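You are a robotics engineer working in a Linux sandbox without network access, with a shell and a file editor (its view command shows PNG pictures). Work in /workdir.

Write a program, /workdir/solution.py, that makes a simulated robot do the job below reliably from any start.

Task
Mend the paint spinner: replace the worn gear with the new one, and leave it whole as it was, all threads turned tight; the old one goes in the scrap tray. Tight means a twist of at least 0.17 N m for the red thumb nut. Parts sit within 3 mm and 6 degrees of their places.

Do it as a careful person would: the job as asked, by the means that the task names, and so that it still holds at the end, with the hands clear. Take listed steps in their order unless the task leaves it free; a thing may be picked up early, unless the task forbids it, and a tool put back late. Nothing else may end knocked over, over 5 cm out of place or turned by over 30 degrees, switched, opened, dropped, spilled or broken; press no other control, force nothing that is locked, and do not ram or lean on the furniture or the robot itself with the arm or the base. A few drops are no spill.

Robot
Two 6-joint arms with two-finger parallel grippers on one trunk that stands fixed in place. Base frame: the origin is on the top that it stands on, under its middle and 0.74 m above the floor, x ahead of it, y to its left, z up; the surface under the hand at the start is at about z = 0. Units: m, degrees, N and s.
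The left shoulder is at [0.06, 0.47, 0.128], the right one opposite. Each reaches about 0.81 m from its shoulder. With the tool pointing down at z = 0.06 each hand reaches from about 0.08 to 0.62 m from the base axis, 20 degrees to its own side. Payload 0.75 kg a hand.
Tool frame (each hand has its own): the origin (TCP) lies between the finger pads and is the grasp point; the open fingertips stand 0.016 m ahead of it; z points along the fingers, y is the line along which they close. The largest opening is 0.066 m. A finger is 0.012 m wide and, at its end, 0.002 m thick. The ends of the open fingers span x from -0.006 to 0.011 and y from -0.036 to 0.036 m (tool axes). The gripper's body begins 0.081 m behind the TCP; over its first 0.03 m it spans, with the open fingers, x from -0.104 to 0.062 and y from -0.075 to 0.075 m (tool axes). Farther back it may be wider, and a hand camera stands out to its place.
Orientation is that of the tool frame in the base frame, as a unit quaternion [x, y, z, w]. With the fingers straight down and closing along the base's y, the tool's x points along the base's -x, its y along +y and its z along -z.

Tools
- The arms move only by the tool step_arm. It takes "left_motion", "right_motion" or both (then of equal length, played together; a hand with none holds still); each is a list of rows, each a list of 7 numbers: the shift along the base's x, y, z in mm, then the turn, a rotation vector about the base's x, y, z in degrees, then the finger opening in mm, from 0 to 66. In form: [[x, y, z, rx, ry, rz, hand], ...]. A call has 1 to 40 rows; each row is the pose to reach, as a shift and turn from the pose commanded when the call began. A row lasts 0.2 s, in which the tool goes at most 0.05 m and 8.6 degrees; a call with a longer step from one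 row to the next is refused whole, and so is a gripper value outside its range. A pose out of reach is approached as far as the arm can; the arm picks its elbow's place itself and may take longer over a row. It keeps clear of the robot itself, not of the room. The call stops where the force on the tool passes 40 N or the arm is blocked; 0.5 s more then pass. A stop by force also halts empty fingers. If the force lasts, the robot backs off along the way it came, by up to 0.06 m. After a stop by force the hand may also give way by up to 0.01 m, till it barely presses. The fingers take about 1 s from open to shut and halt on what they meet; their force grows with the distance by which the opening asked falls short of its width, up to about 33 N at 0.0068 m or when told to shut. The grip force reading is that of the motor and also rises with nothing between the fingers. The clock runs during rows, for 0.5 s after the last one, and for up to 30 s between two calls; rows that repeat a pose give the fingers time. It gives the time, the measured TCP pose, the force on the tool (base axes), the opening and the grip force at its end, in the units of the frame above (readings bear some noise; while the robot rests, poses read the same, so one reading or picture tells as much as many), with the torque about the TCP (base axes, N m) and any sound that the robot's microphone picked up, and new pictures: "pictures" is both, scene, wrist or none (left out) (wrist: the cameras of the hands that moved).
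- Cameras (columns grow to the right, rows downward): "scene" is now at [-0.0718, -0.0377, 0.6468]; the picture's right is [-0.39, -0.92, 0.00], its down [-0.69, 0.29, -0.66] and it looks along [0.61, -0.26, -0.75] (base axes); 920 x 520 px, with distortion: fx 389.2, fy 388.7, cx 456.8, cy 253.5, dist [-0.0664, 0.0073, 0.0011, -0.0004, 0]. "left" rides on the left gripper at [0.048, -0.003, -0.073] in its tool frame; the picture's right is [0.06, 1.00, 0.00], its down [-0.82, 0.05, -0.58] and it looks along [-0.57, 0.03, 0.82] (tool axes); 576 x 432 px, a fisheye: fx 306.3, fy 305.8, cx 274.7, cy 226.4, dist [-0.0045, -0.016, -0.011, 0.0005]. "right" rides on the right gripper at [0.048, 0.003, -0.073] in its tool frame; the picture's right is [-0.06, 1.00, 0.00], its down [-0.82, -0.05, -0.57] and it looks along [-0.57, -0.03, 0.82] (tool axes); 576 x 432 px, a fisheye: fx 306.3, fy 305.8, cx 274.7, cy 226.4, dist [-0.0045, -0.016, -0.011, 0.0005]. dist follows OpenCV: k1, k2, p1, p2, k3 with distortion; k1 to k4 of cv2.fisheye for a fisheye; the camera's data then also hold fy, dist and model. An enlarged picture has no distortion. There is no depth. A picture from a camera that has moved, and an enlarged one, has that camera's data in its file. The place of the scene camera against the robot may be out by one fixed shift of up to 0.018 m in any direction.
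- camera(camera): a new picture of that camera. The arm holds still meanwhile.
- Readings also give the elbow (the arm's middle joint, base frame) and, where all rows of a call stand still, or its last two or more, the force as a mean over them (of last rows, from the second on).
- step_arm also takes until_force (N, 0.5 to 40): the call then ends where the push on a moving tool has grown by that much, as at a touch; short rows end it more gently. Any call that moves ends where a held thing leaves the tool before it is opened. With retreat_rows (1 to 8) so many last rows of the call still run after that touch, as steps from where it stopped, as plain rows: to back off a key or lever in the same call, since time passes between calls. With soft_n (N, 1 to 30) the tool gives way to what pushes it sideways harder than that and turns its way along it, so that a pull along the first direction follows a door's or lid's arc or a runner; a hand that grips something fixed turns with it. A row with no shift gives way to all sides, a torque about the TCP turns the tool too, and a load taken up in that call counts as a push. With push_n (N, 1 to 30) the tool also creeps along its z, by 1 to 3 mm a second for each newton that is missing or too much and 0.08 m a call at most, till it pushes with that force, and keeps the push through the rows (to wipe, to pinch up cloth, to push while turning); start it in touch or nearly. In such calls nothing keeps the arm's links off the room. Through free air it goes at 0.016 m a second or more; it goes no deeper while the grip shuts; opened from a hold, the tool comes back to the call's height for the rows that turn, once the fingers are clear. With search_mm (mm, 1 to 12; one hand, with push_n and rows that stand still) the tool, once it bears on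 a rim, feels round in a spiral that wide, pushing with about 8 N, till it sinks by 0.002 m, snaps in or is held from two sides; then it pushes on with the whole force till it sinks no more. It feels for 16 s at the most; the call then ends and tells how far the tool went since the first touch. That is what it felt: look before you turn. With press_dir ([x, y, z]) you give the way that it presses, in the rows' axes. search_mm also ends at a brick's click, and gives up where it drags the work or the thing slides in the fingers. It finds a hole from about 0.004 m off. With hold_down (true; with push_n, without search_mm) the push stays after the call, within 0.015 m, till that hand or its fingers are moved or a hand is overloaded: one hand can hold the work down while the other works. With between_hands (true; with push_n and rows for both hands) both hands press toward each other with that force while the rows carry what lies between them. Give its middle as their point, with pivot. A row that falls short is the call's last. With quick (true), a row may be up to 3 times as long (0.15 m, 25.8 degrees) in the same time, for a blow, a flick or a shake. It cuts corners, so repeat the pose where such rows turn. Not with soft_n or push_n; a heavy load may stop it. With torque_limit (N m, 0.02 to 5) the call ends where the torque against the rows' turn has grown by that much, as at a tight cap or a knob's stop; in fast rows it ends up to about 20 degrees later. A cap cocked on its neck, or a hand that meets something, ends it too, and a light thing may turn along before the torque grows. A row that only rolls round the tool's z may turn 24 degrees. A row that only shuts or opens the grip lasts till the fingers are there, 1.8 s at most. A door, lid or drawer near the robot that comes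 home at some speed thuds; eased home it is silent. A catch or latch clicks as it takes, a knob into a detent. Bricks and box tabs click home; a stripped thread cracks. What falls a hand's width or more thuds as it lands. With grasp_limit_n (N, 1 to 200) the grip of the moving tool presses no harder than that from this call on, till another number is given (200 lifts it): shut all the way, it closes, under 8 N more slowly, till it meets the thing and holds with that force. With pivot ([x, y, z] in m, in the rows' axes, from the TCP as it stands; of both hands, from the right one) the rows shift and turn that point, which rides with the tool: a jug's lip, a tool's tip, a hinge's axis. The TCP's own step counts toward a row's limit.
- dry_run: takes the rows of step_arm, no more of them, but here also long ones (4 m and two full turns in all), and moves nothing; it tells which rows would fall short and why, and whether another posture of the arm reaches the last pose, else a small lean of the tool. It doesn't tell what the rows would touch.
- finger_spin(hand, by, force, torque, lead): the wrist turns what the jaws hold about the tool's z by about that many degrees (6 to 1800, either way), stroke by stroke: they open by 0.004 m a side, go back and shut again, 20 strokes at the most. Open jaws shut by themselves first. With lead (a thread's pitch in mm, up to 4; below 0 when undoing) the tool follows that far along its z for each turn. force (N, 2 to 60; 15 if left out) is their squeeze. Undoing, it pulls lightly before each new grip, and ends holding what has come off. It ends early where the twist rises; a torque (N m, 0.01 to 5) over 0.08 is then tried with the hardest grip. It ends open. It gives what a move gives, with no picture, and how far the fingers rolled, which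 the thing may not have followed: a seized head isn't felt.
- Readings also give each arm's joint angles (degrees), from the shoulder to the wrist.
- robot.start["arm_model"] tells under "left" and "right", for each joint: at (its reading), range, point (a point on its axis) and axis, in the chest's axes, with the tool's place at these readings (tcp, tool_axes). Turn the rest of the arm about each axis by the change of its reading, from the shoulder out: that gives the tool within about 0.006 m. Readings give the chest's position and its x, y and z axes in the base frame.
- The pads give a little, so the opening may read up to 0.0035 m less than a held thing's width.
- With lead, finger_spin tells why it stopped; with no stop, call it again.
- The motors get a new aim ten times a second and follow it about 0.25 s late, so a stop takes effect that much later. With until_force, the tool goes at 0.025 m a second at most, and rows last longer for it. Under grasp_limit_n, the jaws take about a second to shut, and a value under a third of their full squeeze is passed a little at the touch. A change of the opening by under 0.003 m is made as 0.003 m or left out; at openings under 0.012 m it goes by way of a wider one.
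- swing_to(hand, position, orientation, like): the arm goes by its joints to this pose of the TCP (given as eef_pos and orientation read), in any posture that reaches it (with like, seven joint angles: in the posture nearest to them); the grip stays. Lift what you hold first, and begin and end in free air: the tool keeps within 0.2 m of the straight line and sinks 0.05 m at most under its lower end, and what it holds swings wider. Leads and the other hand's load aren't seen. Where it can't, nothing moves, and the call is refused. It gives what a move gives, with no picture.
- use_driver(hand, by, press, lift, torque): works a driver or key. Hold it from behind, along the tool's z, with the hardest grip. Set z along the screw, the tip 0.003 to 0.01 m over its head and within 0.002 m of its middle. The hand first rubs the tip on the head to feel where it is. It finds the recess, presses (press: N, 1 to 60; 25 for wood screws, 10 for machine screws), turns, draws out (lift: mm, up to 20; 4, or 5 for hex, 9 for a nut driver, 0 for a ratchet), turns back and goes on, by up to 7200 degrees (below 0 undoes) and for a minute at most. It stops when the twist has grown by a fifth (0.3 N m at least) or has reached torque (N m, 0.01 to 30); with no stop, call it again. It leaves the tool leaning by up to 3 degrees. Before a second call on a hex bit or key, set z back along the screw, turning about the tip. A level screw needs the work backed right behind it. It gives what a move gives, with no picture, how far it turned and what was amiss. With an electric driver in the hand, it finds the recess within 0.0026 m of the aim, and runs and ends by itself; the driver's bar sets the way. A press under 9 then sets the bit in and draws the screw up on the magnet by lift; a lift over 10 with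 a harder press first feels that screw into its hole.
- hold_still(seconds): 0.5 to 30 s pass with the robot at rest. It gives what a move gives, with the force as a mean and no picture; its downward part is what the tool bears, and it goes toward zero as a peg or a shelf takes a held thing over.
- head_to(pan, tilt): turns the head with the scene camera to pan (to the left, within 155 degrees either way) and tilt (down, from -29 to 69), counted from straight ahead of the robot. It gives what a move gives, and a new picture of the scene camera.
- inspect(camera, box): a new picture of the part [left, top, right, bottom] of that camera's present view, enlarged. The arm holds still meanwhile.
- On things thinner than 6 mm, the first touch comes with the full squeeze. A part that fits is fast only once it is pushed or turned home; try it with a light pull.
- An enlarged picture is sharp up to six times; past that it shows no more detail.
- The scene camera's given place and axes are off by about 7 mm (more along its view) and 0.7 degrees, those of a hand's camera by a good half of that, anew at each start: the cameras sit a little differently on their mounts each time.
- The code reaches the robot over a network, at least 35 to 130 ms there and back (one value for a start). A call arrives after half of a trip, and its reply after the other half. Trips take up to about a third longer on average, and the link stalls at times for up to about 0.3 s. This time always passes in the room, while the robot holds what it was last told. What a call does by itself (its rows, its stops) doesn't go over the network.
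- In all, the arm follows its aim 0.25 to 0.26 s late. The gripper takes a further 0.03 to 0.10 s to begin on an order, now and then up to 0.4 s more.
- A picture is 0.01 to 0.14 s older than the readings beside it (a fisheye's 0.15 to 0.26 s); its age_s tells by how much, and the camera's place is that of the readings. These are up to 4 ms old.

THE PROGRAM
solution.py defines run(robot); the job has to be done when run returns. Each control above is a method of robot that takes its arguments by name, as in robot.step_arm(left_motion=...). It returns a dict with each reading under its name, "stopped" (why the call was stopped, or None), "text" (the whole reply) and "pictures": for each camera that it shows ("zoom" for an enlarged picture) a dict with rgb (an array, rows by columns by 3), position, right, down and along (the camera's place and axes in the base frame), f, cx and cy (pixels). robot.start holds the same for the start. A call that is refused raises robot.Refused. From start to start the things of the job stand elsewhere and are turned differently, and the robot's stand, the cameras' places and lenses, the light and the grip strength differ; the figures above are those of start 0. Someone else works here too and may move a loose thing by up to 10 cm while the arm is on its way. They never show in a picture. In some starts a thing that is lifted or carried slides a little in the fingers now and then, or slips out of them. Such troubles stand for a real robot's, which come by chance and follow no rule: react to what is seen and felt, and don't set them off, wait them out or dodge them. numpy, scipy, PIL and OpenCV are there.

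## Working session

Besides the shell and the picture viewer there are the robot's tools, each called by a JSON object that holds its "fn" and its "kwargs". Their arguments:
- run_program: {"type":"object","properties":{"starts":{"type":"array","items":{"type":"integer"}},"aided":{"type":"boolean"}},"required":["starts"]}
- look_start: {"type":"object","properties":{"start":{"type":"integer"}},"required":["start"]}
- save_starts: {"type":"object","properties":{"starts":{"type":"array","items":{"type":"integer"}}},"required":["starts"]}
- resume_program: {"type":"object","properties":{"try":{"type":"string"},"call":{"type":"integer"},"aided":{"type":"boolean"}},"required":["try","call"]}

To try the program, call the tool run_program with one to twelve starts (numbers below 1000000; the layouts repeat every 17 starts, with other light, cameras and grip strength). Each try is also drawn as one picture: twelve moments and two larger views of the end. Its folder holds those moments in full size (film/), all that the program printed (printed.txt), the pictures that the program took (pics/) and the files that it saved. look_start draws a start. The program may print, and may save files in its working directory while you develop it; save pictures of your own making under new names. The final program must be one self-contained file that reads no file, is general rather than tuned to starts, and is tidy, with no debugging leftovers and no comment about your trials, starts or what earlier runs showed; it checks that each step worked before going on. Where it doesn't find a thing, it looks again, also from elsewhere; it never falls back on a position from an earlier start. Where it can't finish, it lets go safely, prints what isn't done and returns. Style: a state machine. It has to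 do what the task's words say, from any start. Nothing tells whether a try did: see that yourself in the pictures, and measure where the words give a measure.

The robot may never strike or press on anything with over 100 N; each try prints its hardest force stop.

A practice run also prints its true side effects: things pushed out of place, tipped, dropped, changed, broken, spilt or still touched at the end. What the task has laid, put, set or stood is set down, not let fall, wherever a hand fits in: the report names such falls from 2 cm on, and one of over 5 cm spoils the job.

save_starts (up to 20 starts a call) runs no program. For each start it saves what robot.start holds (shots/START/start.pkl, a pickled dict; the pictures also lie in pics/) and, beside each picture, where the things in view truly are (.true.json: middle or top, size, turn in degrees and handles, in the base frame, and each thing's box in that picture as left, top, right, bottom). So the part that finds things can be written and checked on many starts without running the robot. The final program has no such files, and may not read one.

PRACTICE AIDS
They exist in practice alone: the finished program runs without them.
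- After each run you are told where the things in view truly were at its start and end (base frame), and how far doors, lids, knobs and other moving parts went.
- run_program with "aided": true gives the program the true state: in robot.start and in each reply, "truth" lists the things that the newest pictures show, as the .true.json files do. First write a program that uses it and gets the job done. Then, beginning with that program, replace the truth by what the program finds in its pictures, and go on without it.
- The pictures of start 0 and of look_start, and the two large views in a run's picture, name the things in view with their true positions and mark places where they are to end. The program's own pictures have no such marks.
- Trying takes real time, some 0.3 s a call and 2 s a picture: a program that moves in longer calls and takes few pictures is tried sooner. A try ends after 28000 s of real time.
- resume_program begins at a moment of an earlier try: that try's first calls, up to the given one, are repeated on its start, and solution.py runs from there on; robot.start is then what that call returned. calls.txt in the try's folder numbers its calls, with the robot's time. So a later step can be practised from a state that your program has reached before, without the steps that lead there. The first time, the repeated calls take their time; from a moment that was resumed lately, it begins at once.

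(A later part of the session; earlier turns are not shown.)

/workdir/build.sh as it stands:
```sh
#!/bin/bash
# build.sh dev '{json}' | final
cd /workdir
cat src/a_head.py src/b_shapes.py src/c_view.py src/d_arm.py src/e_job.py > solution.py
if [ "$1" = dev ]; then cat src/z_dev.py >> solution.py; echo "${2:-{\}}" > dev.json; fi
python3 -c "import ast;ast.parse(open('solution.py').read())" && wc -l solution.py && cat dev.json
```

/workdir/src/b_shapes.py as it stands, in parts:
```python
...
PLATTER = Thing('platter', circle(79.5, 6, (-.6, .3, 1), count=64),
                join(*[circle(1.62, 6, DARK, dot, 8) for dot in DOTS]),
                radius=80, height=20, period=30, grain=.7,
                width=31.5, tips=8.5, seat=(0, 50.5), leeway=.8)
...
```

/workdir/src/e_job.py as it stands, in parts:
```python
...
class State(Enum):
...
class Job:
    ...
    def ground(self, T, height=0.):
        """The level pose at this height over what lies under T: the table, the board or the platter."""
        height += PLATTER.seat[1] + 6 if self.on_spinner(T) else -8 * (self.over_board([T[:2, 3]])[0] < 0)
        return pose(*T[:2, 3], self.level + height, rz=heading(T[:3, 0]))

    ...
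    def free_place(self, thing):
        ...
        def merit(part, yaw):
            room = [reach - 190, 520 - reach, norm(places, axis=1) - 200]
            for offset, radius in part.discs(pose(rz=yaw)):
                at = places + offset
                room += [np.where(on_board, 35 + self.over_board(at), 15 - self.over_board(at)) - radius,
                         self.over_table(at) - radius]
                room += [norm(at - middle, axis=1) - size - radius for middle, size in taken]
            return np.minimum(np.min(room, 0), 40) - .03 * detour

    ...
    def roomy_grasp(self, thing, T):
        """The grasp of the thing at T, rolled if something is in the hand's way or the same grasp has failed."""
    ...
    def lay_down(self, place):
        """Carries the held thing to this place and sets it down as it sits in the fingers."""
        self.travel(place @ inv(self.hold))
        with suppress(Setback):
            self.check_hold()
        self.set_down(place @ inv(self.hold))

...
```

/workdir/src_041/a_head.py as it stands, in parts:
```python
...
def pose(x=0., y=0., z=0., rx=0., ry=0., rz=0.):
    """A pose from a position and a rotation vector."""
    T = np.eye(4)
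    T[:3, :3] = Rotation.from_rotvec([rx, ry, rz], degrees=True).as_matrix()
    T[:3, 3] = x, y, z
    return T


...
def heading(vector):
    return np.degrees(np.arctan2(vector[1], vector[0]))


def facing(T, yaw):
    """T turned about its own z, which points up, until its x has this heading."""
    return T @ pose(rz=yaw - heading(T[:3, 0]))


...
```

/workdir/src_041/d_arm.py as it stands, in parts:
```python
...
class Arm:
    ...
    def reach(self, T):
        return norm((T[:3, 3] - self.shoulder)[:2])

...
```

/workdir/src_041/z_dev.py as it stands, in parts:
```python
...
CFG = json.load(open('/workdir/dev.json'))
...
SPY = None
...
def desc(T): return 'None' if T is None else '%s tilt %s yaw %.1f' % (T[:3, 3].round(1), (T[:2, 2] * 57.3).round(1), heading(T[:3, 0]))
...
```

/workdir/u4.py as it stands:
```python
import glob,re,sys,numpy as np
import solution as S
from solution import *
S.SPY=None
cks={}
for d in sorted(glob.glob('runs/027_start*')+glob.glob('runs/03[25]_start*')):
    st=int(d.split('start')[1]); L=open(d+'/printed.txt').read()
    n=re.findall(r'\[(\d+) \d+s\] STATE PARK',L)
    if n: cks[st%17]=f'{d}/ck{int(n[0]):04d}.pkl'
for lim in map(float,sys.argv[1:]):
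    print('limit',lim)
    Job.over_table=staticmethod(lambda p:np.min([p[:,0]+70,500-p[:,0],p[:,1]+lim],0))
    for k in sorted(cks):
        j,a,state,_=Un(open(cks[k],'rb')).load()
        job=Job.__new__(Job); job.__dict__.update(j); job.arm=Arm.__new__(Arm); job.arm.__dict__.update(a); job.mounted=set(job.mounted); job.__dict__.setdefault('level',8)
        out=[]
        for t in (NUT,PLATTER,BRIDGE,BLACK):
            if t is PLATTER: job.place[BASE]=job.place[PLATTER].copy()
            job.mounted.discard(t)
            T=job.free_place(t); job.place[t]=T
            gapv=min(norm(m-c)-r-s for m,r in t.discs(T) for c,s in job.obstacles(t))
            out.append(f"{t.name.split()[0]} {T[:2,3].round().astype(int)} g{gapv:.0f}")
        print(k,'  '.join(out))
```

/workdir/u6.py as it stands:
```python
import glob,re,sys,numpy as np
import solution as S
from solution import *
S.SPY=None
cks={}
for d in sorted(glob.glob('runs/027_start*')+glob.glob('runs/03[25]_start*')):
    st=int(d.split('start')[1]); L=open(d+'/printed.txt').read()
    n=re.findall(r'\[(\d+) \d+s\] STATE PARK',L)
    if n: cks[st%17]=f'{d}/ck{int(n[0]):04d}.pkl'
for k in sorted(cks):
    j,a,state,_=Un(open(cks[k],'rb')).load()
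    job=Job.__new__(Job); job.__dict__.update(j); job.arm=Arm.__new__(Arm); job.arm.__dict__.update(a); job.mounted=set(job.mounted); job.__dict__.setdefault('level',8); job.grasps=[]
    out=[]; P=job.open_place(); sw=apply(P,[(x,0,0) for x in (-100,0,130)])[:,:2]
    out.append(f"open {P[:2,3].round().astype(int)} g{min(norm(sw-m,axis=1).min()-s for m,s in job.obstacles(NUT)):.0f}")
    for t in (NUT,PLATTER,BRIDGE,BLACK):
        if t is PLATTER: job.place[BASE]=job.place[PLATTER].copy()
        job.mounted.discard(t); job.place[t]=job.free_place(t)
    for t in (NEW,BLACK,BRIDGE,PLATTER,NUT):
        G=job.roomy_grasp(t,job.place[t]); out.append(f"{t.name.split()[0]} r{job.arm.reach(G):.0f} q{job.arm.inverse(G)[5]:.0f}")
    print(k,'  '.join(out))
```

```bash
cd /workdir; echo $PYTHONPATH; cp solution.py /tmp/new.py; cat src_041/{a_head,b_shapes,c_view,d_arm,e_job,z_dev}.py > solution.py; echo BEFORE; python3 u4.py 500 | cut -c1-150; ./build.sh dev >/dev/null; echo AFTER; python3 u4.py 500 | cut -c1-150; python3 u6.py
```

```text
BEFORE
limit 500.0
0 red [ 430 -230] g44  platter [  90 -180] g44  bridge [ 300 -430] g45  black [ 430 -340] g40
1 red [230 -20] g42  platter [  90 -180] g44  bridge [ 240 -210] g37  black [160 -60] g29
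2 red [ 220 -170] g39  platter [  70 -190] g40  bridge [ 410 -210] g47  black [ 400 -360] g45
3 red [ 240 -170] g40  platter [  90 -180] g44  bridge [ 230 -310] g40  black [150 -60] g27
4 red [ 430 -270] g40  platter [  70 -190] g40  bridge [ 220 -210] g41  black [ 310 -250] g35
5 red [ 430 -170] g40  platter [  60 -200] g43  bridge [ 270 -210] g43  black [ 220 -300] g37
6 red [ 230 -250] g46  platter [  80 -190] g46  bridge [ 280 -160] g40  black [ 380 -100] g26
7 red [ 310 -300] g40  platter [  60 -200] g43  bridge [ 400 -240] g41  black [ 360 -380] g42
8 red [ 240 -170] g40  platter [  90 -180] g44  bridge [160 -10] g34  black [ 410 -160] g43
9 red [ 310 -360] g42  platter [  60 -200] g43  bridge [ 410 -260] g41  black [140 -90] g29
10 red [ 230 -300] g45  platter [  70 -190] g40  bridge [ 270 -210] g40  black [ 390 -120] g27
11 red [ 220 -150] g35  platter [  80 -190] g41  bridge [ 430 -170] g46  black [ 420 -320] g42
12 red [ 220 -160] g40  platter [  70 -190] g40  bridge [ 430 -170] g45  black [ 250 -250] g42
13 red [230 -20] g36  platter [  90 -180] g44  bridge [ 240 -210] g43  black [ 320 -210] g28
14 red [ 230 -170] g41  platter [  70 -190] g40  bridge [ 440 -170] g35  black [ 430 -390] g41
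15 red [ 210 -260] g43  platter [  50 -210] g47  bridge [ 260 -170] g40  black [ 430 -240] g34
16 red [ 420 -150] g39  platter [  80 -190] g46  bridge [ 220 -200] g29  black [ 430 -380] g41
AFTER
limit 500.0
0 red [ 430 -230] g44  platter [  90 -230] g52  bridge [ 300 -430] g45  black [ 430 -340] g40
1 red [230 -40] g34  platter [  90 -230] g52  bridge [ 240 -210] g37  black [ 450 -180] g22
2 red [ 220 -170] g39  platter [  80 -230] g47  bridge [ 410 -210] g47  black [ 400 -360] g45
3 red [ 250 -350] g37  platter [  90 -230] g52  bridge [ 230 -210] g36  black [ 310 -440] g56
4 red [ 300 -240] g39  platter [  60 -240] g40  bridge [ 210 -200] g41  black [ 430 -280] g39
5 red [ 430 -170] g40  platter [  60 -240] g40  bridge [ 270 -210] g43  black [ 220 -300] g37
6 red [ 230 -250] g46  platter [  80 -230] g46  bridge [ 280 -160] g40  black [ 380 -100] g26
7 red [ 310 -300] g40  platter [  60 -240] g40  bridge [ 400 -240] g41  black [ 360 -380] g42
8 red [ 240 -170] g40  platter [  90 -230] g52  bridge [ 440 -160] g33  black [ 430 -390] g42
9 red [ 310 -360] g42  platter [  60 -240] g40  bridge [ 410 -260] g41  black [ 430 -400] g40
10 red [ 230 -300] g45  platter [  70 -230] g50  bridge [ 270 -210] g40  black [ 390 -120] g27
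11 red [ 220 -150] g35  platter [  80 -230] g51  bridge [ 430 -170] g46  black [ 420 -320] g42
12 red [ 220 -160] g40  platter [  70 -230] g50  bridge [ 430 -170] g45  black [ 250 -250] g42
13 red [230 -30] g33  platter [  90 -230] g52  bridge [ 240 -210] g43  black [ 320 -210] g28
14 red [ 230 -170] g41  platter [  70 -230] g50  bridge [ 440 -170] g35  black [ 430 -390] g41
15 red [ 210 -260] g43  platter [  50 -240] g40  bridge [ 260 -170] g40  black [ 430 -240] g34
16 red [ 420 -150] g39  platter [  80 -230] g51  bridge [ 220 -200] g29  black [ 430 -380] g41
0 open [ 451 -387] g54  new r513 q-0  black r395 q-0  bridge r246 q9  platter r244 q-0  red r441 q-0
1 open [ 147 -204] g73  new r415 q-0  black r488 q30  bridge r318 q-34  platter r244 q-0  red r462 q-0
2 open [ 425 -307] g74  new r564 q-0  black r360 q-0  bridge r438 q-53  platter r243 q-0  red r340 q-0
3 open [ 147 -204] g60  new r461 q-0  black r254 q-0  bridge r313 q-33  platter r244 q-0  red r225 q-0
4 open [ 147 -204] g81  new r422 q-0  black r418 q-0  bridge r311 q-29  platter r232 q-0  red r332 q-0
5 open [ 147 -204] g73  new r406 q-0  black r236 q-0  bridge r336 q51  platter r232 q-0  red r476 q-0
6 open [ 147 -204] g68  new r465 q-0  black r491 q-30  bridge r382 q54  platter r243 q-0  red r278 q-0
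7 open [ 425 -365] g75  new r503 q-0  black r316 q-0  bridge r412 q-56  platter r233 q-0  red r302 q-0
8 open [ 159 -166] g47  new r591 q-0  black r381 q-0  bridge r492 q-51  platter r244 q-0  red r350 q-0
9 open [ 425 -365] g66  new r453 q-0  black r379 q-0  bridge r410 q-59  platter r233 q-0  red r273 q-0
10 open [ 147 -204] g80  new r462 q-0  black r483 q-0  bridge r336 q51  platter r243 q-0  red r240 q-0
11 open [ 444 -299] g54  new r443 q-45  black r392 q-0  bridge r478 q-51  platter r243 q-0  red r358 q-0
12 open [ 147 -204] g73  new r355 q-0  black r293 q-0  bridge r478 q-51  platter r243 q-0  red r349 q-0
13 open [ 147 -204] g86  new r399 q-0  black r370 q-0  bridge r318 q-34  platter r244 q-0  red r472 q15
14 open [ 452 -387] g58  new r411 q-0  black r381 q-0  bridge r485 q-51  platter r243 q-0  red r345 q-0
15 open [ 187 -155] g62  new r468 q-0  black r438 q-0  bridge r362 q56  platter r233 q-0  red r258 q-0
16 open [ 159 -166] g44  new r419 q-0  black r384 q-0  bridge r316 q-30  platter r243 q-0  red r482 q-0
```

```bash
cd /workdir; sed -i 's/norm(places, axis=1) - 200\]/norm(places, axis=1) - 180]/' src/e_job.py; ./build.sh dev '{"resume":"/workdir/runs/041_start113/ck0328.pkl"}'; python3 u4.py 500 | cut -c1-150
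```

```text
1450 solution.py
{"resume":"/workdir/runs/041_start113/ck0328.pkl"}
limit 500.0
0 red [ 430 -230] g44  platter [  90 -210] g68  bridge [ 300 -430] g45  black [ 430 -340] g40
1 red [230 -20] g42  platter [  90 -210] g68  bridge [ 230 -190] g36  black [ 230 -330] g32
2 red [ 220 -170] g39  platter [  80 -210] g41  bridge [ 410 -210] g47  black [ 400 -360] g45
3 red [ 240 -170] g40  platter [  90 -210] g50  bridge [ 230 -310] g40  black [ 310 -440] g61
4 red [ 300 -240] g39  platter [  60 -220] g60  bridge [ 210 -200] g41  black [ 430 -280] g39
5 red [ 430 -170] g40  platter [  60 -220] g60  bridge [ 270 -210] g43  black [ 220 -300] g37
6 red [ 230 -250] g46  platter [  80 -210] g50  bridge [ 280 -160] g40  black [ 380 -100] g26
7 red [ 310 -300] g40  platter [  60 -220] g53  bridge [ 400 -240] g41  black [ 360 -380] g42
8 red [ 240 -170] g40  platter [  90 -210] g50  bridge [ 440 -160] g33  black [ 430 -390] g42
9 red [ 310 -360] g42  platter [  60 -220] g40  bridge [ 410 -260] g41  black [ 430 -400] g40
10 red [ 230 -300] g45  platter [  70 -210] g57  bridge [ 270 -210] g40  black [ 390 -120] g27
11 red [ 220 -150] g35  platter [  80 -210] g47  bridge [ 430 -170] g46  black [ 420 -320] g42
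12 red [ 220 -160] g40  platter [  70 -210] g53  bridge [ 430 -170] g45  black [ 250 -250] g42
13 red [230 -20] g36  platter [  90 -210] g68  bridge [ 240 -210] g43  black [ 320 -210] g28
14 red [ 230 -170] g41  platter [  70 -210] g57  bridge [ 440 -170] g35  black [ 430 -390] g41
15 red [ 210 -260] g43  platter [  50 -220] g56  bridge [ 260 -170] g40  black [ 430 -240] g34
16 red [ 420 -150] g39  platter [  80 -210] g62  bridge [ 220 -200] g29  black [ 430 -380] g41
```

{"fn": "resume_program", "kwargs": {"try": "041_start113", "call": 328, "aided": true}}

```text
start 113: the program ran to its end; ended at 807 s after 212 calls; force stops 0; side effects: none; picture: runs/045_start113/film.png
truly, at the start (base frame, m): paint spinner base middle [0.361, 0.011, 0.049], turned -115.0 degrees; new gear middle [0.336, -0.131, 0.019], turned 173.0 degrees; grey platter middle [0.361, 0.011, 0.068], turned -115.0 degrees; red thumb nut middle [0.361, 0.011, 0.085], turned -115.0 degrees; spinner scrap top [0.304, -0.275, 0.012], turned 174.0 degrees; scrap tray middle [0.304, -0.275, 0.021], turned 174.0 degrees; brown work board middle [0.347, -0.029, 0.004], turned -91.0 degrees; leaflet middle [0.624, -0.05, 0.133], turned -92.0 degrees
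truly, at the end (base frame, m): paint spinner base middle [0.353, 0.012, 0.049], turned -116.0 degrees; new gear middle [0.338, -0.018, 0.036], turned 137.0 degrees; orange gear bridge middle [0.353, 0.012, 0.053], turned -116.0 degrees; grey platter middle [0.354, 0.013, 0.068], turned -86.0 degrees; red thumb nut middle [0.353, 0.012, 0.085], turned 80.0 degrees; worn gear middle [0.302, -0.275, 0.023], turned -145.0 degrees; spinner scrap top [0.304, -0.275, 0.012], turned 174.0 degrees; scrap tray middle [0.304, -0.275, 0.021], turned 174.0 degrees; brown work board middle [0.347, -0.029, 0.004], turned -91.0 degrees
7 774s]   see platter m 1.00 [274.  -14.1  56.9] tilt [0.  0.1] yaw -114.8 d [-0.5 -1.1  0.1] 0.2s
[518 774s]   see red nut m 0.89 [274.1 -14.6  77.7] tilt [-0.  -0.2] yaw -114.9 d [-0.4 -0.9 -0.5] 0.3s
The nut has taken a twist of 0.28 N m.
[518 774s] STATE PUT_BACK  real 2628
[519 780s]     move [275.4 -11.8 136.9] e [ 0.23  0.    3.61  0.1  -0.18  0.18] w 44.8 F [2.4, 6.0, 0.3]
[520 780s]   see platter m 1.00 [273.8 -14.1  56.7] tilt [0.2 0.2] yaw -114.8 d [-0.2  0.  -0.2] 0.1s
[521 782s]     move [269.6 -20.7 137.4] e [-0.09  0.33  4.85  0.62 -0.14  0.04] w 53.6 F [3.1, 8.1, 1.4]
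[522 785s]     settle [275.2 -12.2 105.5] e [ 0.67  0.43  4.46  0.38 -0.23 -0.03] w 53.6 F [2.3, 5.2, 0.0]
[523 785s]   see platter m 1.00 [273.8 -14.1  57.2] tilt [0. 0.] yaw -114.8 d [0.  0.  0.4] 0.1s
[524 787s]     press [273.8 -13.4  87.6] e [-0.24  0.24  2.7   0.3   0.01 -0.05] w 53.6 F [-1.7, -3.1, 1.5]
[525 788s]     press [274.3 -13.   86. ] e [ 0.25  0.71  3.11  0.45  0.01 -0.06] w 53.6 F [-1.4, -1.3, 3.5]
[526 788s]     press [274.  -13.7  82.6] e [ 0.1   0.26  1.62  0.13 -0.1   0.01] w 53.6 F [-0.3, -3.9, 0.6]
[528 791s]     grip [273.6 -14.3  82.3] e [-0.42 -0.67 -0.3  -0.25  0.25 -0.08] w 31.1 F [0.7, -1.0, 0.6] q7 6.7 tw -0.01
[529 793s]     press [303.5   2.8  81.6] e [-21.98   8.5   -0.98  -0.16   1.26   2.03] w 31.5 F [-14.1, -11.5, 0.2]
[530 793s]   see platter m 0.96 [303.    2.3  56.8] tilt [ 0.1 -0. ] yaw -114.4 d [-0.3 -0.7  0.3] 0.2s
[531 795s]     press [329.   14.9  81.5] e [-27.57   6.78  -1.03  -1.13   1.83   2.44] w 31.5 F [-19.2, -20.4, 1.9]
[532 795s]   see platter m 0.96 [328.2  13.9  56.9] tilt [0.2 0.3] yaw -114.8 d [-0.  -0.1  0.1] 0.2s
[533 796s]     press [348.6  24.   81.4] e [-28.66  10.04  -1.15  -0.69   1.6    2.37] w 31.5 F [-19.6, -18.0, 1.2]
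[534 796s]   see platter m 0.96 [347.8  23.1  56.8] tilt [0.1 0.1] yaw -114.9 d [-0.1 -0.2  0.1] 0.2s
[536 799s]     grip [347.   22.8  80.4] e [-1.68 -1.21 -0.96 -0.01  0.25 -0.01] w 53.6 F [8.7, 14.4, 0.2] q7 -1.9 tw 0.03
[537 800s]     move [347.1  23.1 134.4] e [-1.53 -0.96  1.07  0.07  0.1   0.07] w 53.6 F [6.1, 8.6, 0.4]
[538 802s]     move [342.2  13.9 136.2] e [-1.3  -1.86  3.67  0.16  0.02  0.02] w 53.6 F [-4.7, -6.5, -3.0]
[539 802s]   see platter m 0.99 [347.7  22.1  56.7] tilt [0.  0.2] yaw -114.9 d [-0.1 -1.  -0.1] 0.2s
[539 802s] STATE LEAVE  real 2756
[540 807s]     move [ 288.3 -459.4  230.2] e [-1.68  0.73  0.19 -0.09  0.16 -0.32] w 53.6 F [0.4, 1.5, -0.4]
The spinner is mended.
```

```bash
cd /workdir; cat > s_ext.py <<'EOF'
def until(state, stop):
    n = 0
    while state is not stop:
        try: state = getattr(job, state.name.lower())()
        except (Setback, SPY.Refused) as e:
            print(f'{state.name}: {e}'); n += 1
            job.failed = job.failed if state is State.RECOVER else state
            state = State.RECOVER
            if n > 5: raise
    return state
until(State.PICK, State.FIT)
for x, y in CFG['spots']:
    print('CASE', x, y)
    T = job.ground(pose(x, y))
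    G = job.roomy_grasp(PLATTER, T)
    job.lay_down(facing(T, heading((G @ job.hold)[:3, 0])) if arm.reach(T) > 200 else G @ job.hold)
    job.place[PLATTER] = job.ground(pose(80, -210))
    until(State.PICK, State.FIT)
    print('HOLD', desc(job.hold @ pose(rx=180)))
until(State.FIT, State.SCREW_ON)
EOF
./build.sh dev '{"resume":"/workdir/runs/041_start113/ck0342.pkl","script":"/workdir/s_ext.py","spots":[[45,-115],[-5,-160],[110,-115],[-20,-215],[70,-305]]}'
```

```text
1450 solution.py
{"resume":"/workdir/runs/041_start113/ck0342.pkl","script":"/workdir/s_ext.py","spots":[[45,-115],[-5,-160],[110,-115],[-20,-215],[70,-305]]}
```

{"fn": "resume_program", "kwargs": {"try": "041_start113", "call": 342, "aided": true}}

```text
start 113: the program crashed; ended at 785 s after 140 calls; force stops 1, the hardest at 44 N; side effects: spinner platter is still touched; picture: runs/046_start113/film.png
truly, at the start (base frame, m): paint spinner base middle [0.361, 0.011, 0.049], turned -115.0 degrees; new gear middle [0.336, -0.131, 0.019], turned 173.0 degrees; grey platter middle [0.361, 0.011, 0.068], turned -115.0 degrees; red thumb nut middle [0.361, 0.011, 0.085], turned -115.0 degrees; spinner scrap top [0.304, -0.275, 0.012], turned 174.0 degrees; scrap tray middle [0.304, -0.275, 0.021], turned 174.0 degrees; brown work board middle [0.347, -0.029, 0.004], turned -91.0 degrees; leaflet middle [0.624, -0.05, 0.133], turned -92.0 degrees
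truly, at the end (base frame, m): paint spinner base middle [0.279, -0.022, 0.049], turned -114.0 degrees; new gear middle [0.265, -0.053, 0.036], turned 139.0 degrees; black gear middle [0.28, -0.022, 0.04], turned -47.0 degrees; orange gear bridge middle [0.279, -0.022, 0.053], turned -114.0 degrees; grey platter middle [0.069, -0.303, 0.054], turned -76.0 degrees; red thumb nut middle [0.222, -0.156, 0.015], turned 155.0 degrees; worn gear middle [0.302, -0.275, 0.023], turned -145.0 degrees; spinner scrap top [0.304, -0.275, 0.012], turned 174.0 degrees; scrap tray middle [0.304, -0.275, 0.021], turned 174.0 degrees; brown work board middle [0.347, -0.029, 0.004], turned -91.0 degrees
  see platter m 0.97 [ -19.4 -217.3  106.6] tilt [0.2 0.1] yaw 5.5 d [-0.6 -0.7  0.1] 0.2s
[479 781s]   hold [ 1.6 -0.  25.2] tilt [-0.5 -0.2] yaw 11.4
HOLD [ 1.6 -0.  25.2] tilt [-0.5 -0.2] yaw 11.4
CASE 70 -305
[480 784s]     move [  70.  -285.3  130.5] e [-1.32 -1.96 -1.45 -0.32  0.01  0.15] w 30.8 F [-0.8, 1.6, -1.7]
[481 784s]   see platter m 0.97 [  69.7 -290.9  105.8] tilt [0.3 8.7] yaw -104.9 d [ 0.  0. -0.] 0.2s
[481 784s]   hold [ 1.6 -0.  25.2] tilt [-0.5 -0.2] yaw 11.4
[482 785s] !! step_arm stopped in row 4 (right hand): the force on the tool passed its limit at 44 N (the readings are from after the stop); the commanded pose is now the measured one [] {}
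[482 785s]     move [  69.6 -292.4   67.1] e [0. 0. 0. 0. 0. 0.] w 30.8 F [0.7, -3.2, -0.4]
Traceback (most recent call last):
  File "solution.py", line 1421, in run
    if CFG.get('script'): return exec(open(CFG['script']).read(), dict(globals(), job=job, arm=job.arm))
                                 ~~~~^^^^^^^^^^^^^^^^^^^^^^^^^^^^^^^^^^^^^^^^^^^^^^^^^^^^^^^^^^^^^^^^^^^
  File "<string>", line 16, in <module>
  File "solution.py", line 1284, in lay_down
    self.set_down(place @ inv(self.hold))
    ~~~~~~~~~~~~~^^^^^^^^^^^^^^^^^^^^^^^^
  File "solution.py", line 1290, in set_down
    arm.move(raised(T, 9))
    ~~~~~~~~^^^^^^^^^^^^^^
  File "solution.py", line 1376, in g
    try: return f(self, *a, **k)
                ~^^^^^^^^^^^^^^^
  File "solution.py", line 573, in move
    self.send(commands + commands[-1:] + [self.lead()] * 2)
    ~~~~~~~~~^^^^^^^^^^^^^^^^^^^^^^^^^^^^^^^^^^^^^^^^^^^^^^
  File "solution.py", line 557, in send
    self.play([first * (k + 1) / count for k in range(count)] + rows, commands[-1], **options)
    ~~~~~~~~~^^^^^^^^^^^^^^^^^^^^^^^^^^^^^^^^^^^^^^^^^^^^^^^^^^^^^^^^^^^^^^^^^^^^^^^^^^^^^^^^^
  File "solution.py", line 550, in play
    self.call(self.robot.step_arm, command, **{f'{self.side}_motion': motion}, **options)
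    ~~~~~~~~~^^^^^^^^^^^^^^^^^^^^^^^^^^^^^^^^^^^^^^^^^^^^^^^^^^^^^^^^^^^^^^^^^^^^^^^^^^^^
  File "solution.py", line 546, in call
    raise Setback(trouble)
<run_path>.Setback: stopped in row 4 (right hand): the force on the tool passed its limit at 44 N (the readings are from after the stop); the commanded pose is now the measured one
```

```bash
cd /workdir; grep -E '^[A-Z]|!!|grip|STATE' runs/046_start113/printed.txt | cut -c1-200
```

```text
[343 521s] STATE PICK platter real 3
[353 539s]     grip [   8.7 -131.4   24.6] e [ 0.67 -0.23 -0.05 -0.13 -0.21  0.1 ] w 31.1 F [0.5, -3.0, 0.3] q7 29.6 tw 0.05
CASE 45 -115
[364 551s]     grip [  45.5 -110.7   24.2] e [ 0.69  0.08  0.07 -0.02 -0.16  0.  ] w 52.8 F [0.3, 1.0, 0.1] q7 15.3 tw 0.11
[365 554s] STATE PICK platter real 93
[384 597s]     grip [  44.7 -112.4   23.7] e [ 0.1   0.   -0.1   0.   -0.    0.16] w 31.1 F [0.4, 3.0, -0.8] q7 14.3 tw 0.01
HOLD [ 2.7  0.  24.3] tilt [0.1 0. ] yaw 11.2
CASE -5 -160
[394 609s]     grip [  -3.4 -158.7   23.7] e [ 0.1  0.  -0.1  0.  -0.   0.1] w 52.8 F [0.0, 1.2, -0.3] q7 44.4 tw 0.07
[395 611s] STATE PICK platter real 253
[414 656s]     grip [  -3.9 -159.3   23.1] e [ 0.37 -1.68 -1.23 -0.51 -0.01  0.  ] w 30.8 F [-1.2, -0.1, 0.1] q7 44.1 tw 0.04
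HOLD [ 2.   0.1 23.4] tilt [-0.3  0.1] yaw 11.4
CASE 110 -115
[424 668s]     grip [ 111.6 -112.9   22.8] e [ 0.24  1.5   0.03  0.32 -0.04  0.07] w 52.8 F [-0.1, 3.0, -0.1] q7 0.0 tw -0.08
[425 670s] STATE PICK platter real 405
[444 711s]     grip [ 111.6 -112.9   22.8] e [ 0.2   0.58 -0.11  0.07 -0.09  0.09] w 30.8 F [0.4, 0.2, 0.3] q7 -0.0 tw -0.01
HOLD [ 3.   0.1 23.3] tilt [-0.3  0.1] yaw 11.6
CASE -20 -215
[454 724s]     grip [ -20.1 -212.1   23.2] e [ 0.28 -0.12  0.08 -0.07 -0.09  0.26] w 52.8 F [1.3, -2.0, -1.8] q7 -0.0 tw 0.04
[455 726s] STATE PICK platter real 541
[477 778s]     grip [ -20.  -214.3   25.3] e [-0.05 -1.49 -0.01 -0.41  0.04  0.01] w 30.8 F [0.2, -2.7, 0.4] q7 -0.6 tw -0.05
HOLD [ 1.6 -0.  25.2] tilt [-0.5 -0.2] yaw 11.4
CASE 70 -305
[482 785s] !! step_arm stopped in row 4 (right hand): the force on the tool passed its limit at 44 N (the readings are from after the stop); the commanded pose is now the measured one [] {}
Traceback (most recent call last):
```

View /workdir/runs/046_start113/film.png

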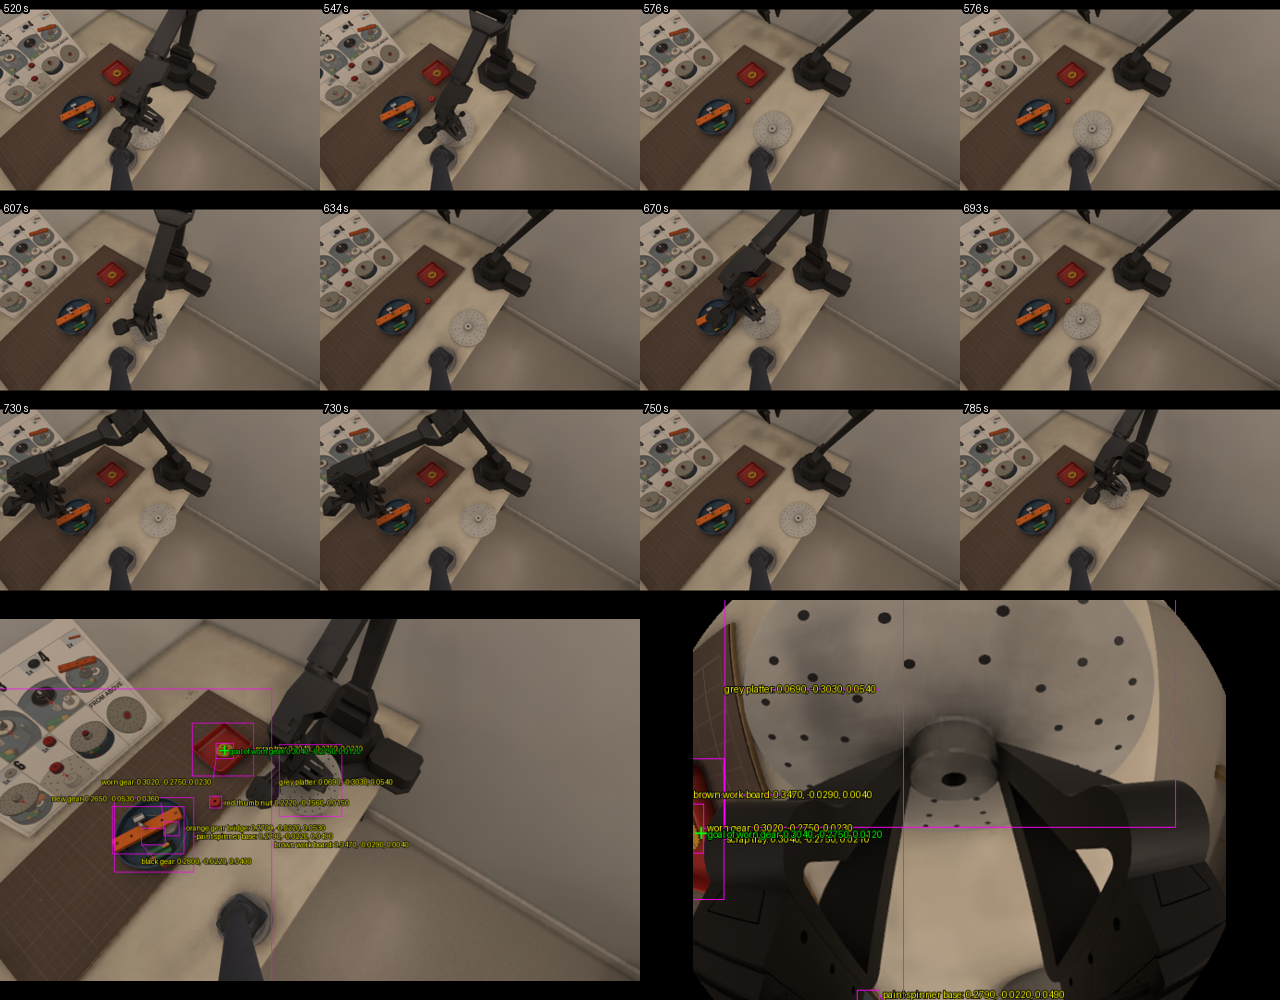

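```bash
cd /workdir; rm -rf src_047; cp -r src src_047; ./build.sh final; cp solution.py final_047.py; awk 'length>120' solution.py | wc -l; grep -nE 'open\(|pickle|json|truth|imwrite|/workdir' solution.py; diff final_036.py solution.py
```

```text
1331 solution.py
{"resume":"/workdir/runs/041_start113/ck0342.pkl","script":"/workdir/s_ext.py","spots":[[45,-115],[-5,-160],[110,-115],[-20,-215],[70,-305]]}
0
204a205,206
> # The corners of the gripper's body, in the tool's frame, with those of its long tail first.
> HAND_BODY = list(product((-104, 70), (-75, 75), [-90]))
686a689
>     WALL = -620             # the nearest that the wall on its right may be
703a707
>         self.grasps = []            # the grasps that have been tried since a part was last taken
1004c1008
<             if norm(left) < 10:
---
>             if norm(left) < .4 * lead:
1057c1061
<                 self.travel(self.grasp_pose(thing, guess))
---
>                 self.travel(self.roomy_grasp(thing, guess))
1090,1093c1094,1096
<     @staticmethod
<     def over_table(places):
<         """How far inside the part of the table that is free of walls and edges these places lie."""
<         return np.min([places[:, 0] + 70, 500 - places[:, 0], places[:, 1] + 590], 0)
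---
>     def over_table(self, places):
>         """How far inside the part of the table that is well clear of walls and edges these places lie."""
>         return np.min([places[:, 0] + 70, 500 - places[:, 0], places[:, 1] - self.WALL - 120], 0)
1113c1116
<             room = [reach - 190, 520 - reach, norm(places - self.POLE, axis=1) - 190]
---
>             room = [reach - 190, 520 - reach, norm(places, axis=1) - 180]
1154c1157
<         """The grasp of the thing at T, rolled if something else is in the way of the open fingers or the camera."""
---
>         """The grasp of the thing at T, rolled if something is in the hand's way or the same grasp has failed."""
1159c1162,1165
<             return max(0, *(size - norm(sides - middle, axis=1).min() for middle, size in discs))
---
>             overlaps = [size - norm(sides - middle, axis=1).min() for middle, size in discs]
>             body = apply(G, HAND_BODY)[:, :2]
>             overlaps += [self.WALL - body[:, 1].min(), 110 - norm(body[:2].mean(0) - self.POLE)]
>             return max(0, *overlaps) + 10 * sum(norm(gap(G, tried)) < 25 for tried in self.grasps)
1161c1167
<         rolls = [0] if self.on_spinner(T) and thing is not NUT else [0, 45, -45, 90, -90, 135, -135]
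---
>         rolls = [0] if self.on_spinner(T) and thing is not NUT else sorted(span(135, 15), key=abs)
1198a1205
>         self.grasps.append(G)
1218a1226
>         self.grasps.clear()
1231c1239
<         """Raises the hand after a setback. If a thing has slipped out, notes where it will have come down."""
---
>         """Takes the hand up and away from the neck. If a thing has slipped out, notes where it has come down."""
1235a1244,1246
>         away = arm.pose[:2, 3] - self.POLE
>         if norm(away) < 190:
>             arm.move(moved(arm.goal, np.r_[25 * away / norm(away), 0]))
```

{"fn": "run_program", "kwargs": {"starts": [124,125,126,127,128,129,130,131,132,133,134,135]}}

```text
start 124: the program ran to its end; ended at 761 s after 462 calls; force stops 0; side effects: none; picture: runs/047_start124/film.png
truly, at the start (base frame, m): paint spinner base middle [0.324, -0.063, 0.049], turned -41.0 degrees; new gear middle [0.406, -0.258, 0.019], turned -73.0 degrees; grey platter middle [0.324, -0.063, 0.068], turned -41.0 degrees; red thumb nut middle [0.324, -0.063, 0.085], turned -41.0 degrees; spinner scrap top [0.353, -0.366, 0.012], turned -90.0 degrees; brown work board middle [0.331, -0.091, 0.004], turned -90.0 degrees; scrap tray middle [0.353, -0.366, 0.021], turned -90.0 degrees; leaflet middle [0.624, -0.039, 0.133], turned -89.0 degrees
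truly, at the end (base frame, m): paint spinner base middle [0.324, -0.063, 0.049], turned -41.0 degrees; new gear middle [0.35, -0.085, 0.036], turned 33.0 degrees; grey platter middle [0.324, -0.063, 0.068], turned 49.0 degrees; red thumb nut middle [0.324, -0.063, 0.085], turned -30.0 degrees; worn gear middle [0.352, -0.363, 0.023], turned -163.0 degrees; spinner scrap top [0.353, -0.366, 0.012], turned -90.0 degrees; scrap tray middle [0.353, -0.366, 0.021], turned -90.0 degrees; brown work board middle [0.331, -0.091, 0.004], turned -90.0 degrees
The nut has taken a twist of 0.29 N m.
The spinner is mended.

start 125: the program ran to its end; ended at 758 s after 487 calls; force stops 0; side effects: none; picture: runs/047_start125/film.png
truly, at the start (base frame, m): paint spinner base middle [0.277, -0.009, 0.049], turned -58.0 degrees; new gear middle [0.416, -0.181, 0.019], turned -28.0 degrees; grey platter middle [0.277, -0.009, 0.068], turned -58.0 degrees; red thumb nut middle [0.277, -0.009, 0.085], turned -58.0 degrees; spinner scrap top [0.36, -0.306, 0.012], turned -88.0 degrees; scrap tray middle [0.36, -0.306, 0.021], turned -88.0 degrees; brown work board middle [0.332, -0.031, 0.004], turned -88.0 degrees; leaflet middle [0.62, -0.07, 0.133], turned -91.0 degrees
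truly, at the end (base frame, m): paint spinner base middle [0.276, -0.01, 0.049], turned -58.0 degrees; new gear middle [0.294, -0.038, 0.036], turned 59.0 degrees; orange gear bridge middle [0.276, -0.01, 0.053], turned -58.0 degrees; grey platter middle [0.276, -0.01, 0.068], turned 2.0 degrees; red thumb nut middle [0.276, -0.01, 0.085], turned -99.0 degrees; worn gear middle [0.36, -0.305, 0.023], turned -154.0 degrees; spinner scrap top [0.36, -0.306, 0.012], turned -88.0 degrees; scrap tray middle [0.36, -0.306, 0.021], turned -88.0 degrees; brown work board middle [0.332, -0.031, 0.004], turned -88.0 degrees
The nut has taken a twist of 0.29 N m.
The spinner is mended.

start 126: the program ran to its end; ended at 934 s after 585 calls; force stops 0; side effects: none; picture: runs/047_start126/film.png
truly, at the start (base frame, m): paint spinner base middle [0.361, 0.034, 0.049], turned -102.0 degrees; new gear middle [0.402, -0.108, 0.019], turned -93.0 degrees; grey platter middle [0.361, 0.034, 0.068], turned -102.0 degrees; red thumb nut middle [0.361, 0.034, 0.085], turned -102.0 degrees; spinner scrap top [0.273, -0.183, 0.012], turned 12.0 degrees; scrap tray middle [0.273, -0.183, 0.021], turned 12.0 degrees; brown work board middle [0.337, -0.05, 0.004], turned -91.0 degrees; leaflet middle [0.631, -0.05, 0.133], turned -90.0 degrees
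truly, at the end (base frame, m): paint spinner base middle [0.353, 0.038, 0.049], turned -107.0 degrees; new gear middle [0.343, 0.005, 0.036], turned -7.0 degrees; orange gear bridge middle [0.353, 0.038, 0.053], turned -107.0 degrees; grey platter middle [0.353, 0.038, 0.068], turned -107.0 degrees; red thumb nut middle [0.353, 0.038, 0.085], turned 171.0 degrees; worn gear middle [0.272, -0.182, 0.023], turned -130.0 degrees; spinner scrap top [0.273, -0.183, 0.012], turned 12.0 degrees; scrap tray middle [0.273, -0.183, 0.021], turned 12.0 degrees; brown work board middle [0.337, -0.05, 0.004], turned -91.0 degrees
FIT: the new gear missed its pin
The nut has taken a twist of 0.29 N m.
The spinner is mended.

start 127: the program ran to its end; ended at 837 s after 558 calls; force stops 0; side effects: none; picture: runs/047_start127/film.png
truly, at the start (base frame, m): paint spinner base middle [0.308, -0.044, 0.049], turned -92.0 degrees; new gear middle [0.434, -0.018, 0.019], turned 69.0 degrees; grey platter middle [0.308, -0.044, 0.068], turned -92.0 degrees; red thumb nut middle [0.308, -0.044, 0.085], turned -92.0 degrees; spinner scrap top [0.334, -0.288, 0.012], turned -36.0 degrees; scrap tray middle [0.334, -0.288, 0.021], turned -36.0 degrees; brown work board middle [0.349, -0.056, 0.004], turned -89.0 degrees; leaflet middle [0.617, -0.047, 0.133], turned -90.0 degrees
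truly, at the end (base frame, m): paint spinner base middle [0.308, -0.045, 0.049], turned -93.0 degrees; new gear middle [0.306, -0.079, 0.036], turned -173.0 degrees; orange gear bridge middle [0.308, -0.045, 0.053], turned -93.0 degrees; grey platter middle [0.308, -0.045, 0.068], turned -63.0 degrees; red thumb nut middle [0.308, -0.045, 0.085], turned 159.0 degrees; worn gear middle [0.334, -0.287, 0.023], turned -155.0 degrees; spinner scrap top [0.335, -0.288, 0.012], turned -36.0 degrees; scrap tray middle [0.335, -0.288, 0.021], turned -36.0 degrees
PICK: stopped in row 6 (right hand): the held thing left the tool; the commanded pose is now the measured one
The nut has taken a twist of 0.27 N m.
The spinner is mended.

start 128: the program ran to its end; ended at 794 s after 525 calls; force stops 0; side effects: none; picture: runs/047_start128/film.png
truly, at the start (base frame, m): paint spinner base middle [0.377, 0.034, 0.049], turned -76.0 degrees; new gear middle [0.352, -0.132, 0.019], turned 94.0 degrees; grey platter middle [0.377, 0.034, 0.068], turned -76.0 degrees; red thumb nut middle [0.377, 0.034, 0.085], turned -76.0 degrees; spinner scrap top [0.249, -0.232, 0.012], turned -21.0 degrees; brown work board middle [0.328, -0.039, 0.004], turned -94.0 degrees; scrap tray middle [0.249, -0.232, 0.021], turned -21.0 degrees; leaflet middle [0.617, -0.047, 0.133], turned -90.0 degrees
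truly, at the end (base frame, m): paint spinner base middle [0.375, 0.035, 0.049], turned -79.0 degrees; new gear middle [0.381, 0.001, 0.036], turned 124.0 degrees; orange gear bridge middle [0.375, 0.035, 0.053], turned -79.0 degrees; grey platter middle [0.375, 0.035, 0.068], turned -49.0 degrees; red thumb nut middle [0.375, 0.035, 0.085], turned -154.0 degrees; worn gear middle [0.249, -0.232, 0.023], turned -132.0 degrees; spinner scrap top [0.249, -0.232, 0.012], turned -21.0 degrees; scrap tray middle [0.249, -0.232, 0.021], turned -21.0 degrees; brown work board middle [0.328, -0.039, 0.004], turned -94.0 degrees
The nut has taken a twist of 0.30 N m.
The spinner is mended.

start 129: the program ran to its end; ended at 706 s after 458 calls; force stops 0; side effects: none; picture: runs/047_start129/film.png
truly, at the start (base frame, m): paint spinner base middle [0.271, -0.068, 0.049], turned -88.0 degrees; new gear middle [0.429, -0.192, 0.019], turned -115.0 degrees; grey platter middle [0.271, -0.068, 0.068], turned -88.0 degrees; red thumb nut middle [0.271, -0.068, 0.085], turned -88.0 degrees; spinner scrap top [0.363, -0.376, 0.012], turned -87.0 degrees; scrap tray middle [0.363, -0.376, 0.021], turned -87.0 degrees; brown work board middle [0.328, -0.103, 0.004], turned -87.0 degrees
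truly, at the end (base frame, m): paint spinner base middle [0.271, -0.068, 0.049], turned -88.0 degrees; new gear middle [0.272, -0.102, 0.036], turned -66.0 degrees; orange gear bridge middle [0.271, -0.069, 0.053], turned -89.0 degrees; grey platter middle [0.271, -0.069, 0.068], turned -58.0 degrees; red thumb nut middle [0.271, -0.068, 0.085], turned 172.0 degrees; worn gear middle [0.363, -0.375, 0.023], turned -165.0 degrees; spinner scrap top [0.363, -0.376, 0.012], turned -87.0 degrees; scrap tray middle [0.363, -0.376, 0.021], turned -87.0 degrees; brown work board middle [0.328, -0.103, 0.004], turned -87.0 degrees
The nut has taken a twist of 0.27 N m.
The spinner is mended.

start 130: the program ran to its end; ended at 727 s after 498 calls; force stops 0; side effects: none; picture: runs/047_start130/film.png
truly, at the start (base frame, m): paint spinner base middle [0.361, 0.011, 0.049], turned -115.0 degrees; new gear middle [0.336, -0.131, 0.019], turned 173.0 degrees; grey platter middle [0.361, 0.011, 0.068], turned -115.0 degrees; red thumb nut middle [0.361, 0.011, 0.085], turned -115.0 degrees; spinner scrap top [0.304, -0.275, 0.012], turned 174.0 degrees; brown work board middle [0.347, -0.029, 0.004], turned -91.0 degrees; scrap tray middle [0.304, -0.275, 0.021], turned 174.0 degrees; leaflet middle [0.624, -0.05, 0.133], turned -92.0 degrees
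truly, at the end (base frame, m): paint spinner base middle [0.354, 0.014, 0.049], turned -115.0 degrees; new gear middle [0.339, -0.017, 0.036], turned 137.0 degrees; orange gear bridge middle [0.353, 0.014, 0.053], turned -115.0 degrees; grey platter middle [0.354, 0.014, 0.068], turned -115.0 degrees; red thumb nut middle [0.354, 0.014, 0.085], turned 84.0 degrees; worn gear middle [0.303, -0.276, 0.023], turned -145.0 degrees; spinner scrap top [0.304, -0.275, 0.012], turned 174.0 degrees; scrap tray middle [0.304, -0.275, 0.021], turned 174.0 degrees; brown work board middle [0.347, -0.029, 0.004], turned -91.0 degrees
The nut has taken a twist of 0.28 N m.
The spinner is mended.

start 131: the program ran to its end; ended at 768 s after 492 calls; force stops 0; side effects: none; picture: runs/047_start131/film.png
truly, at the start (base frame, m): paint spinner base middle [0.301, -0.03, 0.049], turned -61.0 degrees; new gear middle [0.338, -0.251, 0.019], turned -6.0 degrees; grey platter middle [0.301, -0.03, 0.068], turned -61.0 degrees; red thumb nut middle [0.301, -0.03, 0.085], turned -61.0 degrees; spinner scrap top [0.348, -0.362, 0.012], turned -89.0 degrees; scrap tray middle [0.348, -0.362, 0.021], turned -89.0 degrees; brown work board middle [0.325, -0.087, 0.004], turned -89.0 degrees; leaflet middle [0.606, -0.089, 0.133], turned -89.0 degrees
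truly, at the end (base frame, m): paint spinner base middle [0.301, -0.029, 0.049], turned -61.0 degrees; new gear middle [0.317, -0.059, 0.036], turned 73.0 degrees; orange gear bridge middle [0.301, -0.03, 0.053], turned -61.0 degrees; grey platter middle [0.301, -0.029, 0.068], turned -1.0 degrees; red thumb nut middle [0.301, -0.029, 0.085], turned -102.0 degrees; worn gear middle [0.351, -0.361, 0.023], turned -162.0 degrees; spinner scrap top [0.348, -0.362, 0.012], turned -89.0 degrees; scrap tray middle [0.348, -0.362, 0.021], turned -89.0 degrees; brown work board middle [0.325, -0.087, 0.004], turned -89.0 degrees
PICK: stopped in row 8 (right hand): the held thing left the tool; the commanded pose is now the measured one
The nut has taken a twist of 0.29 N m.
The spinner is mended.

start 132: the program ran to its end; ended at 745 s after 505 calls; force stops 0; side effects: none; picture: runs/047_start132/film.png
truly, at the start (base frame, m): paint spinner base middle [0.378, -0.043, 0.049], turned -103.0 degrees; new gear middle [0.38, -0.246, 0.019], turned -66.0 degrees; grey platter middle [0.378, -0.043, 0.068], turned -103.0 degrees; red thumb nut middle [0.378, -0.043, 0.085], turned -103.0 degrees; spinner scrap top [0.356, -0.371, 0.012], turned -91.0 degrees; brown work board middle [0.342, -0.095, 0.004], turned -91.0 degrees; leaflet middle [0.617, -0.047, 0.133], turned -90.0 degrees; scrap tray middle [0.356, -0.371, 0.021], turned -91.0 degrees
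truly, at the end (base frame, m): paint spinner base middle [0.374, -0.045, 0.049], turned -105.0 degrees; new gear middle [0.365, -0.078, 0.036], turned -22.0 degrees; orange gear bridge middle [0.374, -0.045, 0.053], turned -105.0 degrees; grey platter middle [0.374, -0.045, 0.068], turned -75.0 degrees; red thumb nut middle [0.374, -0.045, 0.085], turned 124.0 degrees; worn gear middle [0.358, -0.369, 0.023], turned -165.0 degrees; spinner scrap top [0.356, -0.37, 0.012], turned -91.0 degrees; scrap tray middle [0.356, -0.37, 0.021], turned -91.0 degrees; brown work board middle [0.342, -0.095, 0.004], turned -91.0 degrees
The nut has taken a twist of 0.26 N m.
The spinner is mended.

start 133: the program ran to its end; ended at 837 s after 532 calls; force stops 0; side effects: none; picture: runs/047_start133/film.png
truly, at the start (base frame, m): paint spinner base middle [0.363, -0.027, 0.049], turned -69.0 degrees; new gear middle [0.356, -0.191, 0.019], turned 104.0 degrees; grey platter middle [0.363, -0.027, 0.068], turned -69.0 degrees; red thumb nut middle [0.363, -0.027, 0.085], turned -69.0 degrees; spinner scrap top [0.313, -0.327, 0.012], turned 4.0 degrees; scrap tray middle [0.313, -0.327, 0.021], turned 4.0 degrees; brown work board middle [0.322, -0.083, 0.004], turned -87.0 degrees; leaflet middle [0.617, -0.043, 0.133], turned -93.0 degrees
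truly, at the end (base frame, m): paint spinner base middle [0.364, -0.027, 0.049], turned -72.0 degrees; new gear middle [0.374, -0.06, 0.036], turned 174.0 degrees; orange gear bridge middle [0.363, -0.028, 0.053], turned -72.0 degrees; grey platter middle [0.363, -0.028, 0.068], turned -12.0 degrees; red thumb nut middle [0.364, -0.027, 0.085], turned 178.0 degrees; worn gear middle [0.312, -0.327, 0.023], turned -153.0 degrees; spinner scrap top [0.313, -0.327, 0.012], turned 4.0 degrees; scrap tray middle [0.313, -0.327, 0.021], turned 4.0 degrees; brown work board middle [0.322, -0.083, 0.004], turned -87.0 degrees
The nut has taken a twist of 0.31 N m.
The spinner is mended.

start 134: the program ran to its end; ended at 722 s after 511 calls; force stops 0; side effects: none; picture: runs/047_start134/film.png
truly, at the start (base frame, m): paint spinner base middle [0.305, -0.002, 0.049], turned -125.0 degrees; new gear middle [0.417, -0.163, 0.019], turned -171.0 degrees; orange gear bridge middle [0.305, -0.002, 0.053], turned -125.0 degrees; grey platter middle [0.305, -0.002, 0.068], turned -125.0 degrees; red thumb nut middle [0.305, -0.002, 0.085], turned -125.0 degrees; spinner scrap top [0.347, -0.344, 0.012], turned -91.0 degrees; scrap tray middle [0.347, -0.344, 0.021], turned -91.0 degrees; brown work board middle [0.331, -0.069, 0.004], turned -91.0 degrees; leaflet middle [0.62, -0.027, 0.133], turned -93.0 degrees
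truly, at the end (base frame, m): paint spinner base middle [0.304, -0.007, 0.049], turned -133.0 degrees; new gear middle [0.28, -0.032, 0.036], turned -162.0 degrees; orange gear bridge middle [0.304, -0.007, 0.053], turned -134.0 degrees; grey platter middle [0.304, -0.008, 0.068], turned -133.0 degrees; red thumb nut middle [0.304, -0.007, 0.085], turned 135.0 degrees; worn gear middle [0.346, -0.343, 0.023], turned -159.0 degrees; spinner scrap top [0.347, -0.344, 0.012], turned -91.0 degrees; scrap tray middle [0.347, -0.344, 0.021], turned -91.0 degrees
The nut has taken a twist of 0.27 N m.
The spinner is mended.

start 135: the program ran to its end; ended at 785 s after 536 calls; force stops 0; side effects: none; picture: runs/047_start135/film.png
truly, at the start (base frame, m): paint spinner base middle [0.381, 0.011, 0.049], turned -69.0 degrees; new gear middle [0.332, -0.158, 0.019], turned -79.0 degrees; grey platter middle [0.381, 0.011, 0.068], turned -69.0 degrees; red thumb nut middle [0.381, 0.011, 0.085], turned -69.0 degrees; spinner scrap top [0.353, -0.276, 0.012], turned 118.0 degrees; brown work board middle [0.345, -0.035, 0.004], turned -91.0 degrees; scrap tray middle [0.353, -0.276, 0.021], turned 118.0 degrees; leaflet middle [0.63, -0.051, 0.133], turned -89.0 degrees
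truly, at the end (base frame, m): paint spinner base middle [0.375, 0.012, 0.049], turned -70.0 degrees; new gear middle [0.386, -0.02, 0.036], turned -4.0 degrees; orange gear bridge middle [0.375, 0.012, 0.053], turned -71.0 degrees; grey platter middle [0.375, 0.012, 0.068], turned -12.0 degrees; red thumb nut middle [0.375, 0.012, 0.085], turned -170.0 degrees; worn gear middle [0.354, -0.272, 0.023], turned -149.0 degrees; spinner scrap top [0.353, -0.276, 0.012], turned 118.0 degrees; scrap tray middle [0.353, -0.276, 0.021], turned 118.0 degrees; brown work board middle [0.345, -0.034, 0.004], turned -91.0 degrees
FIT: the new gear missed its pin
The nut has taken a twist of 0.29 N m.
The spinner is mended.
```

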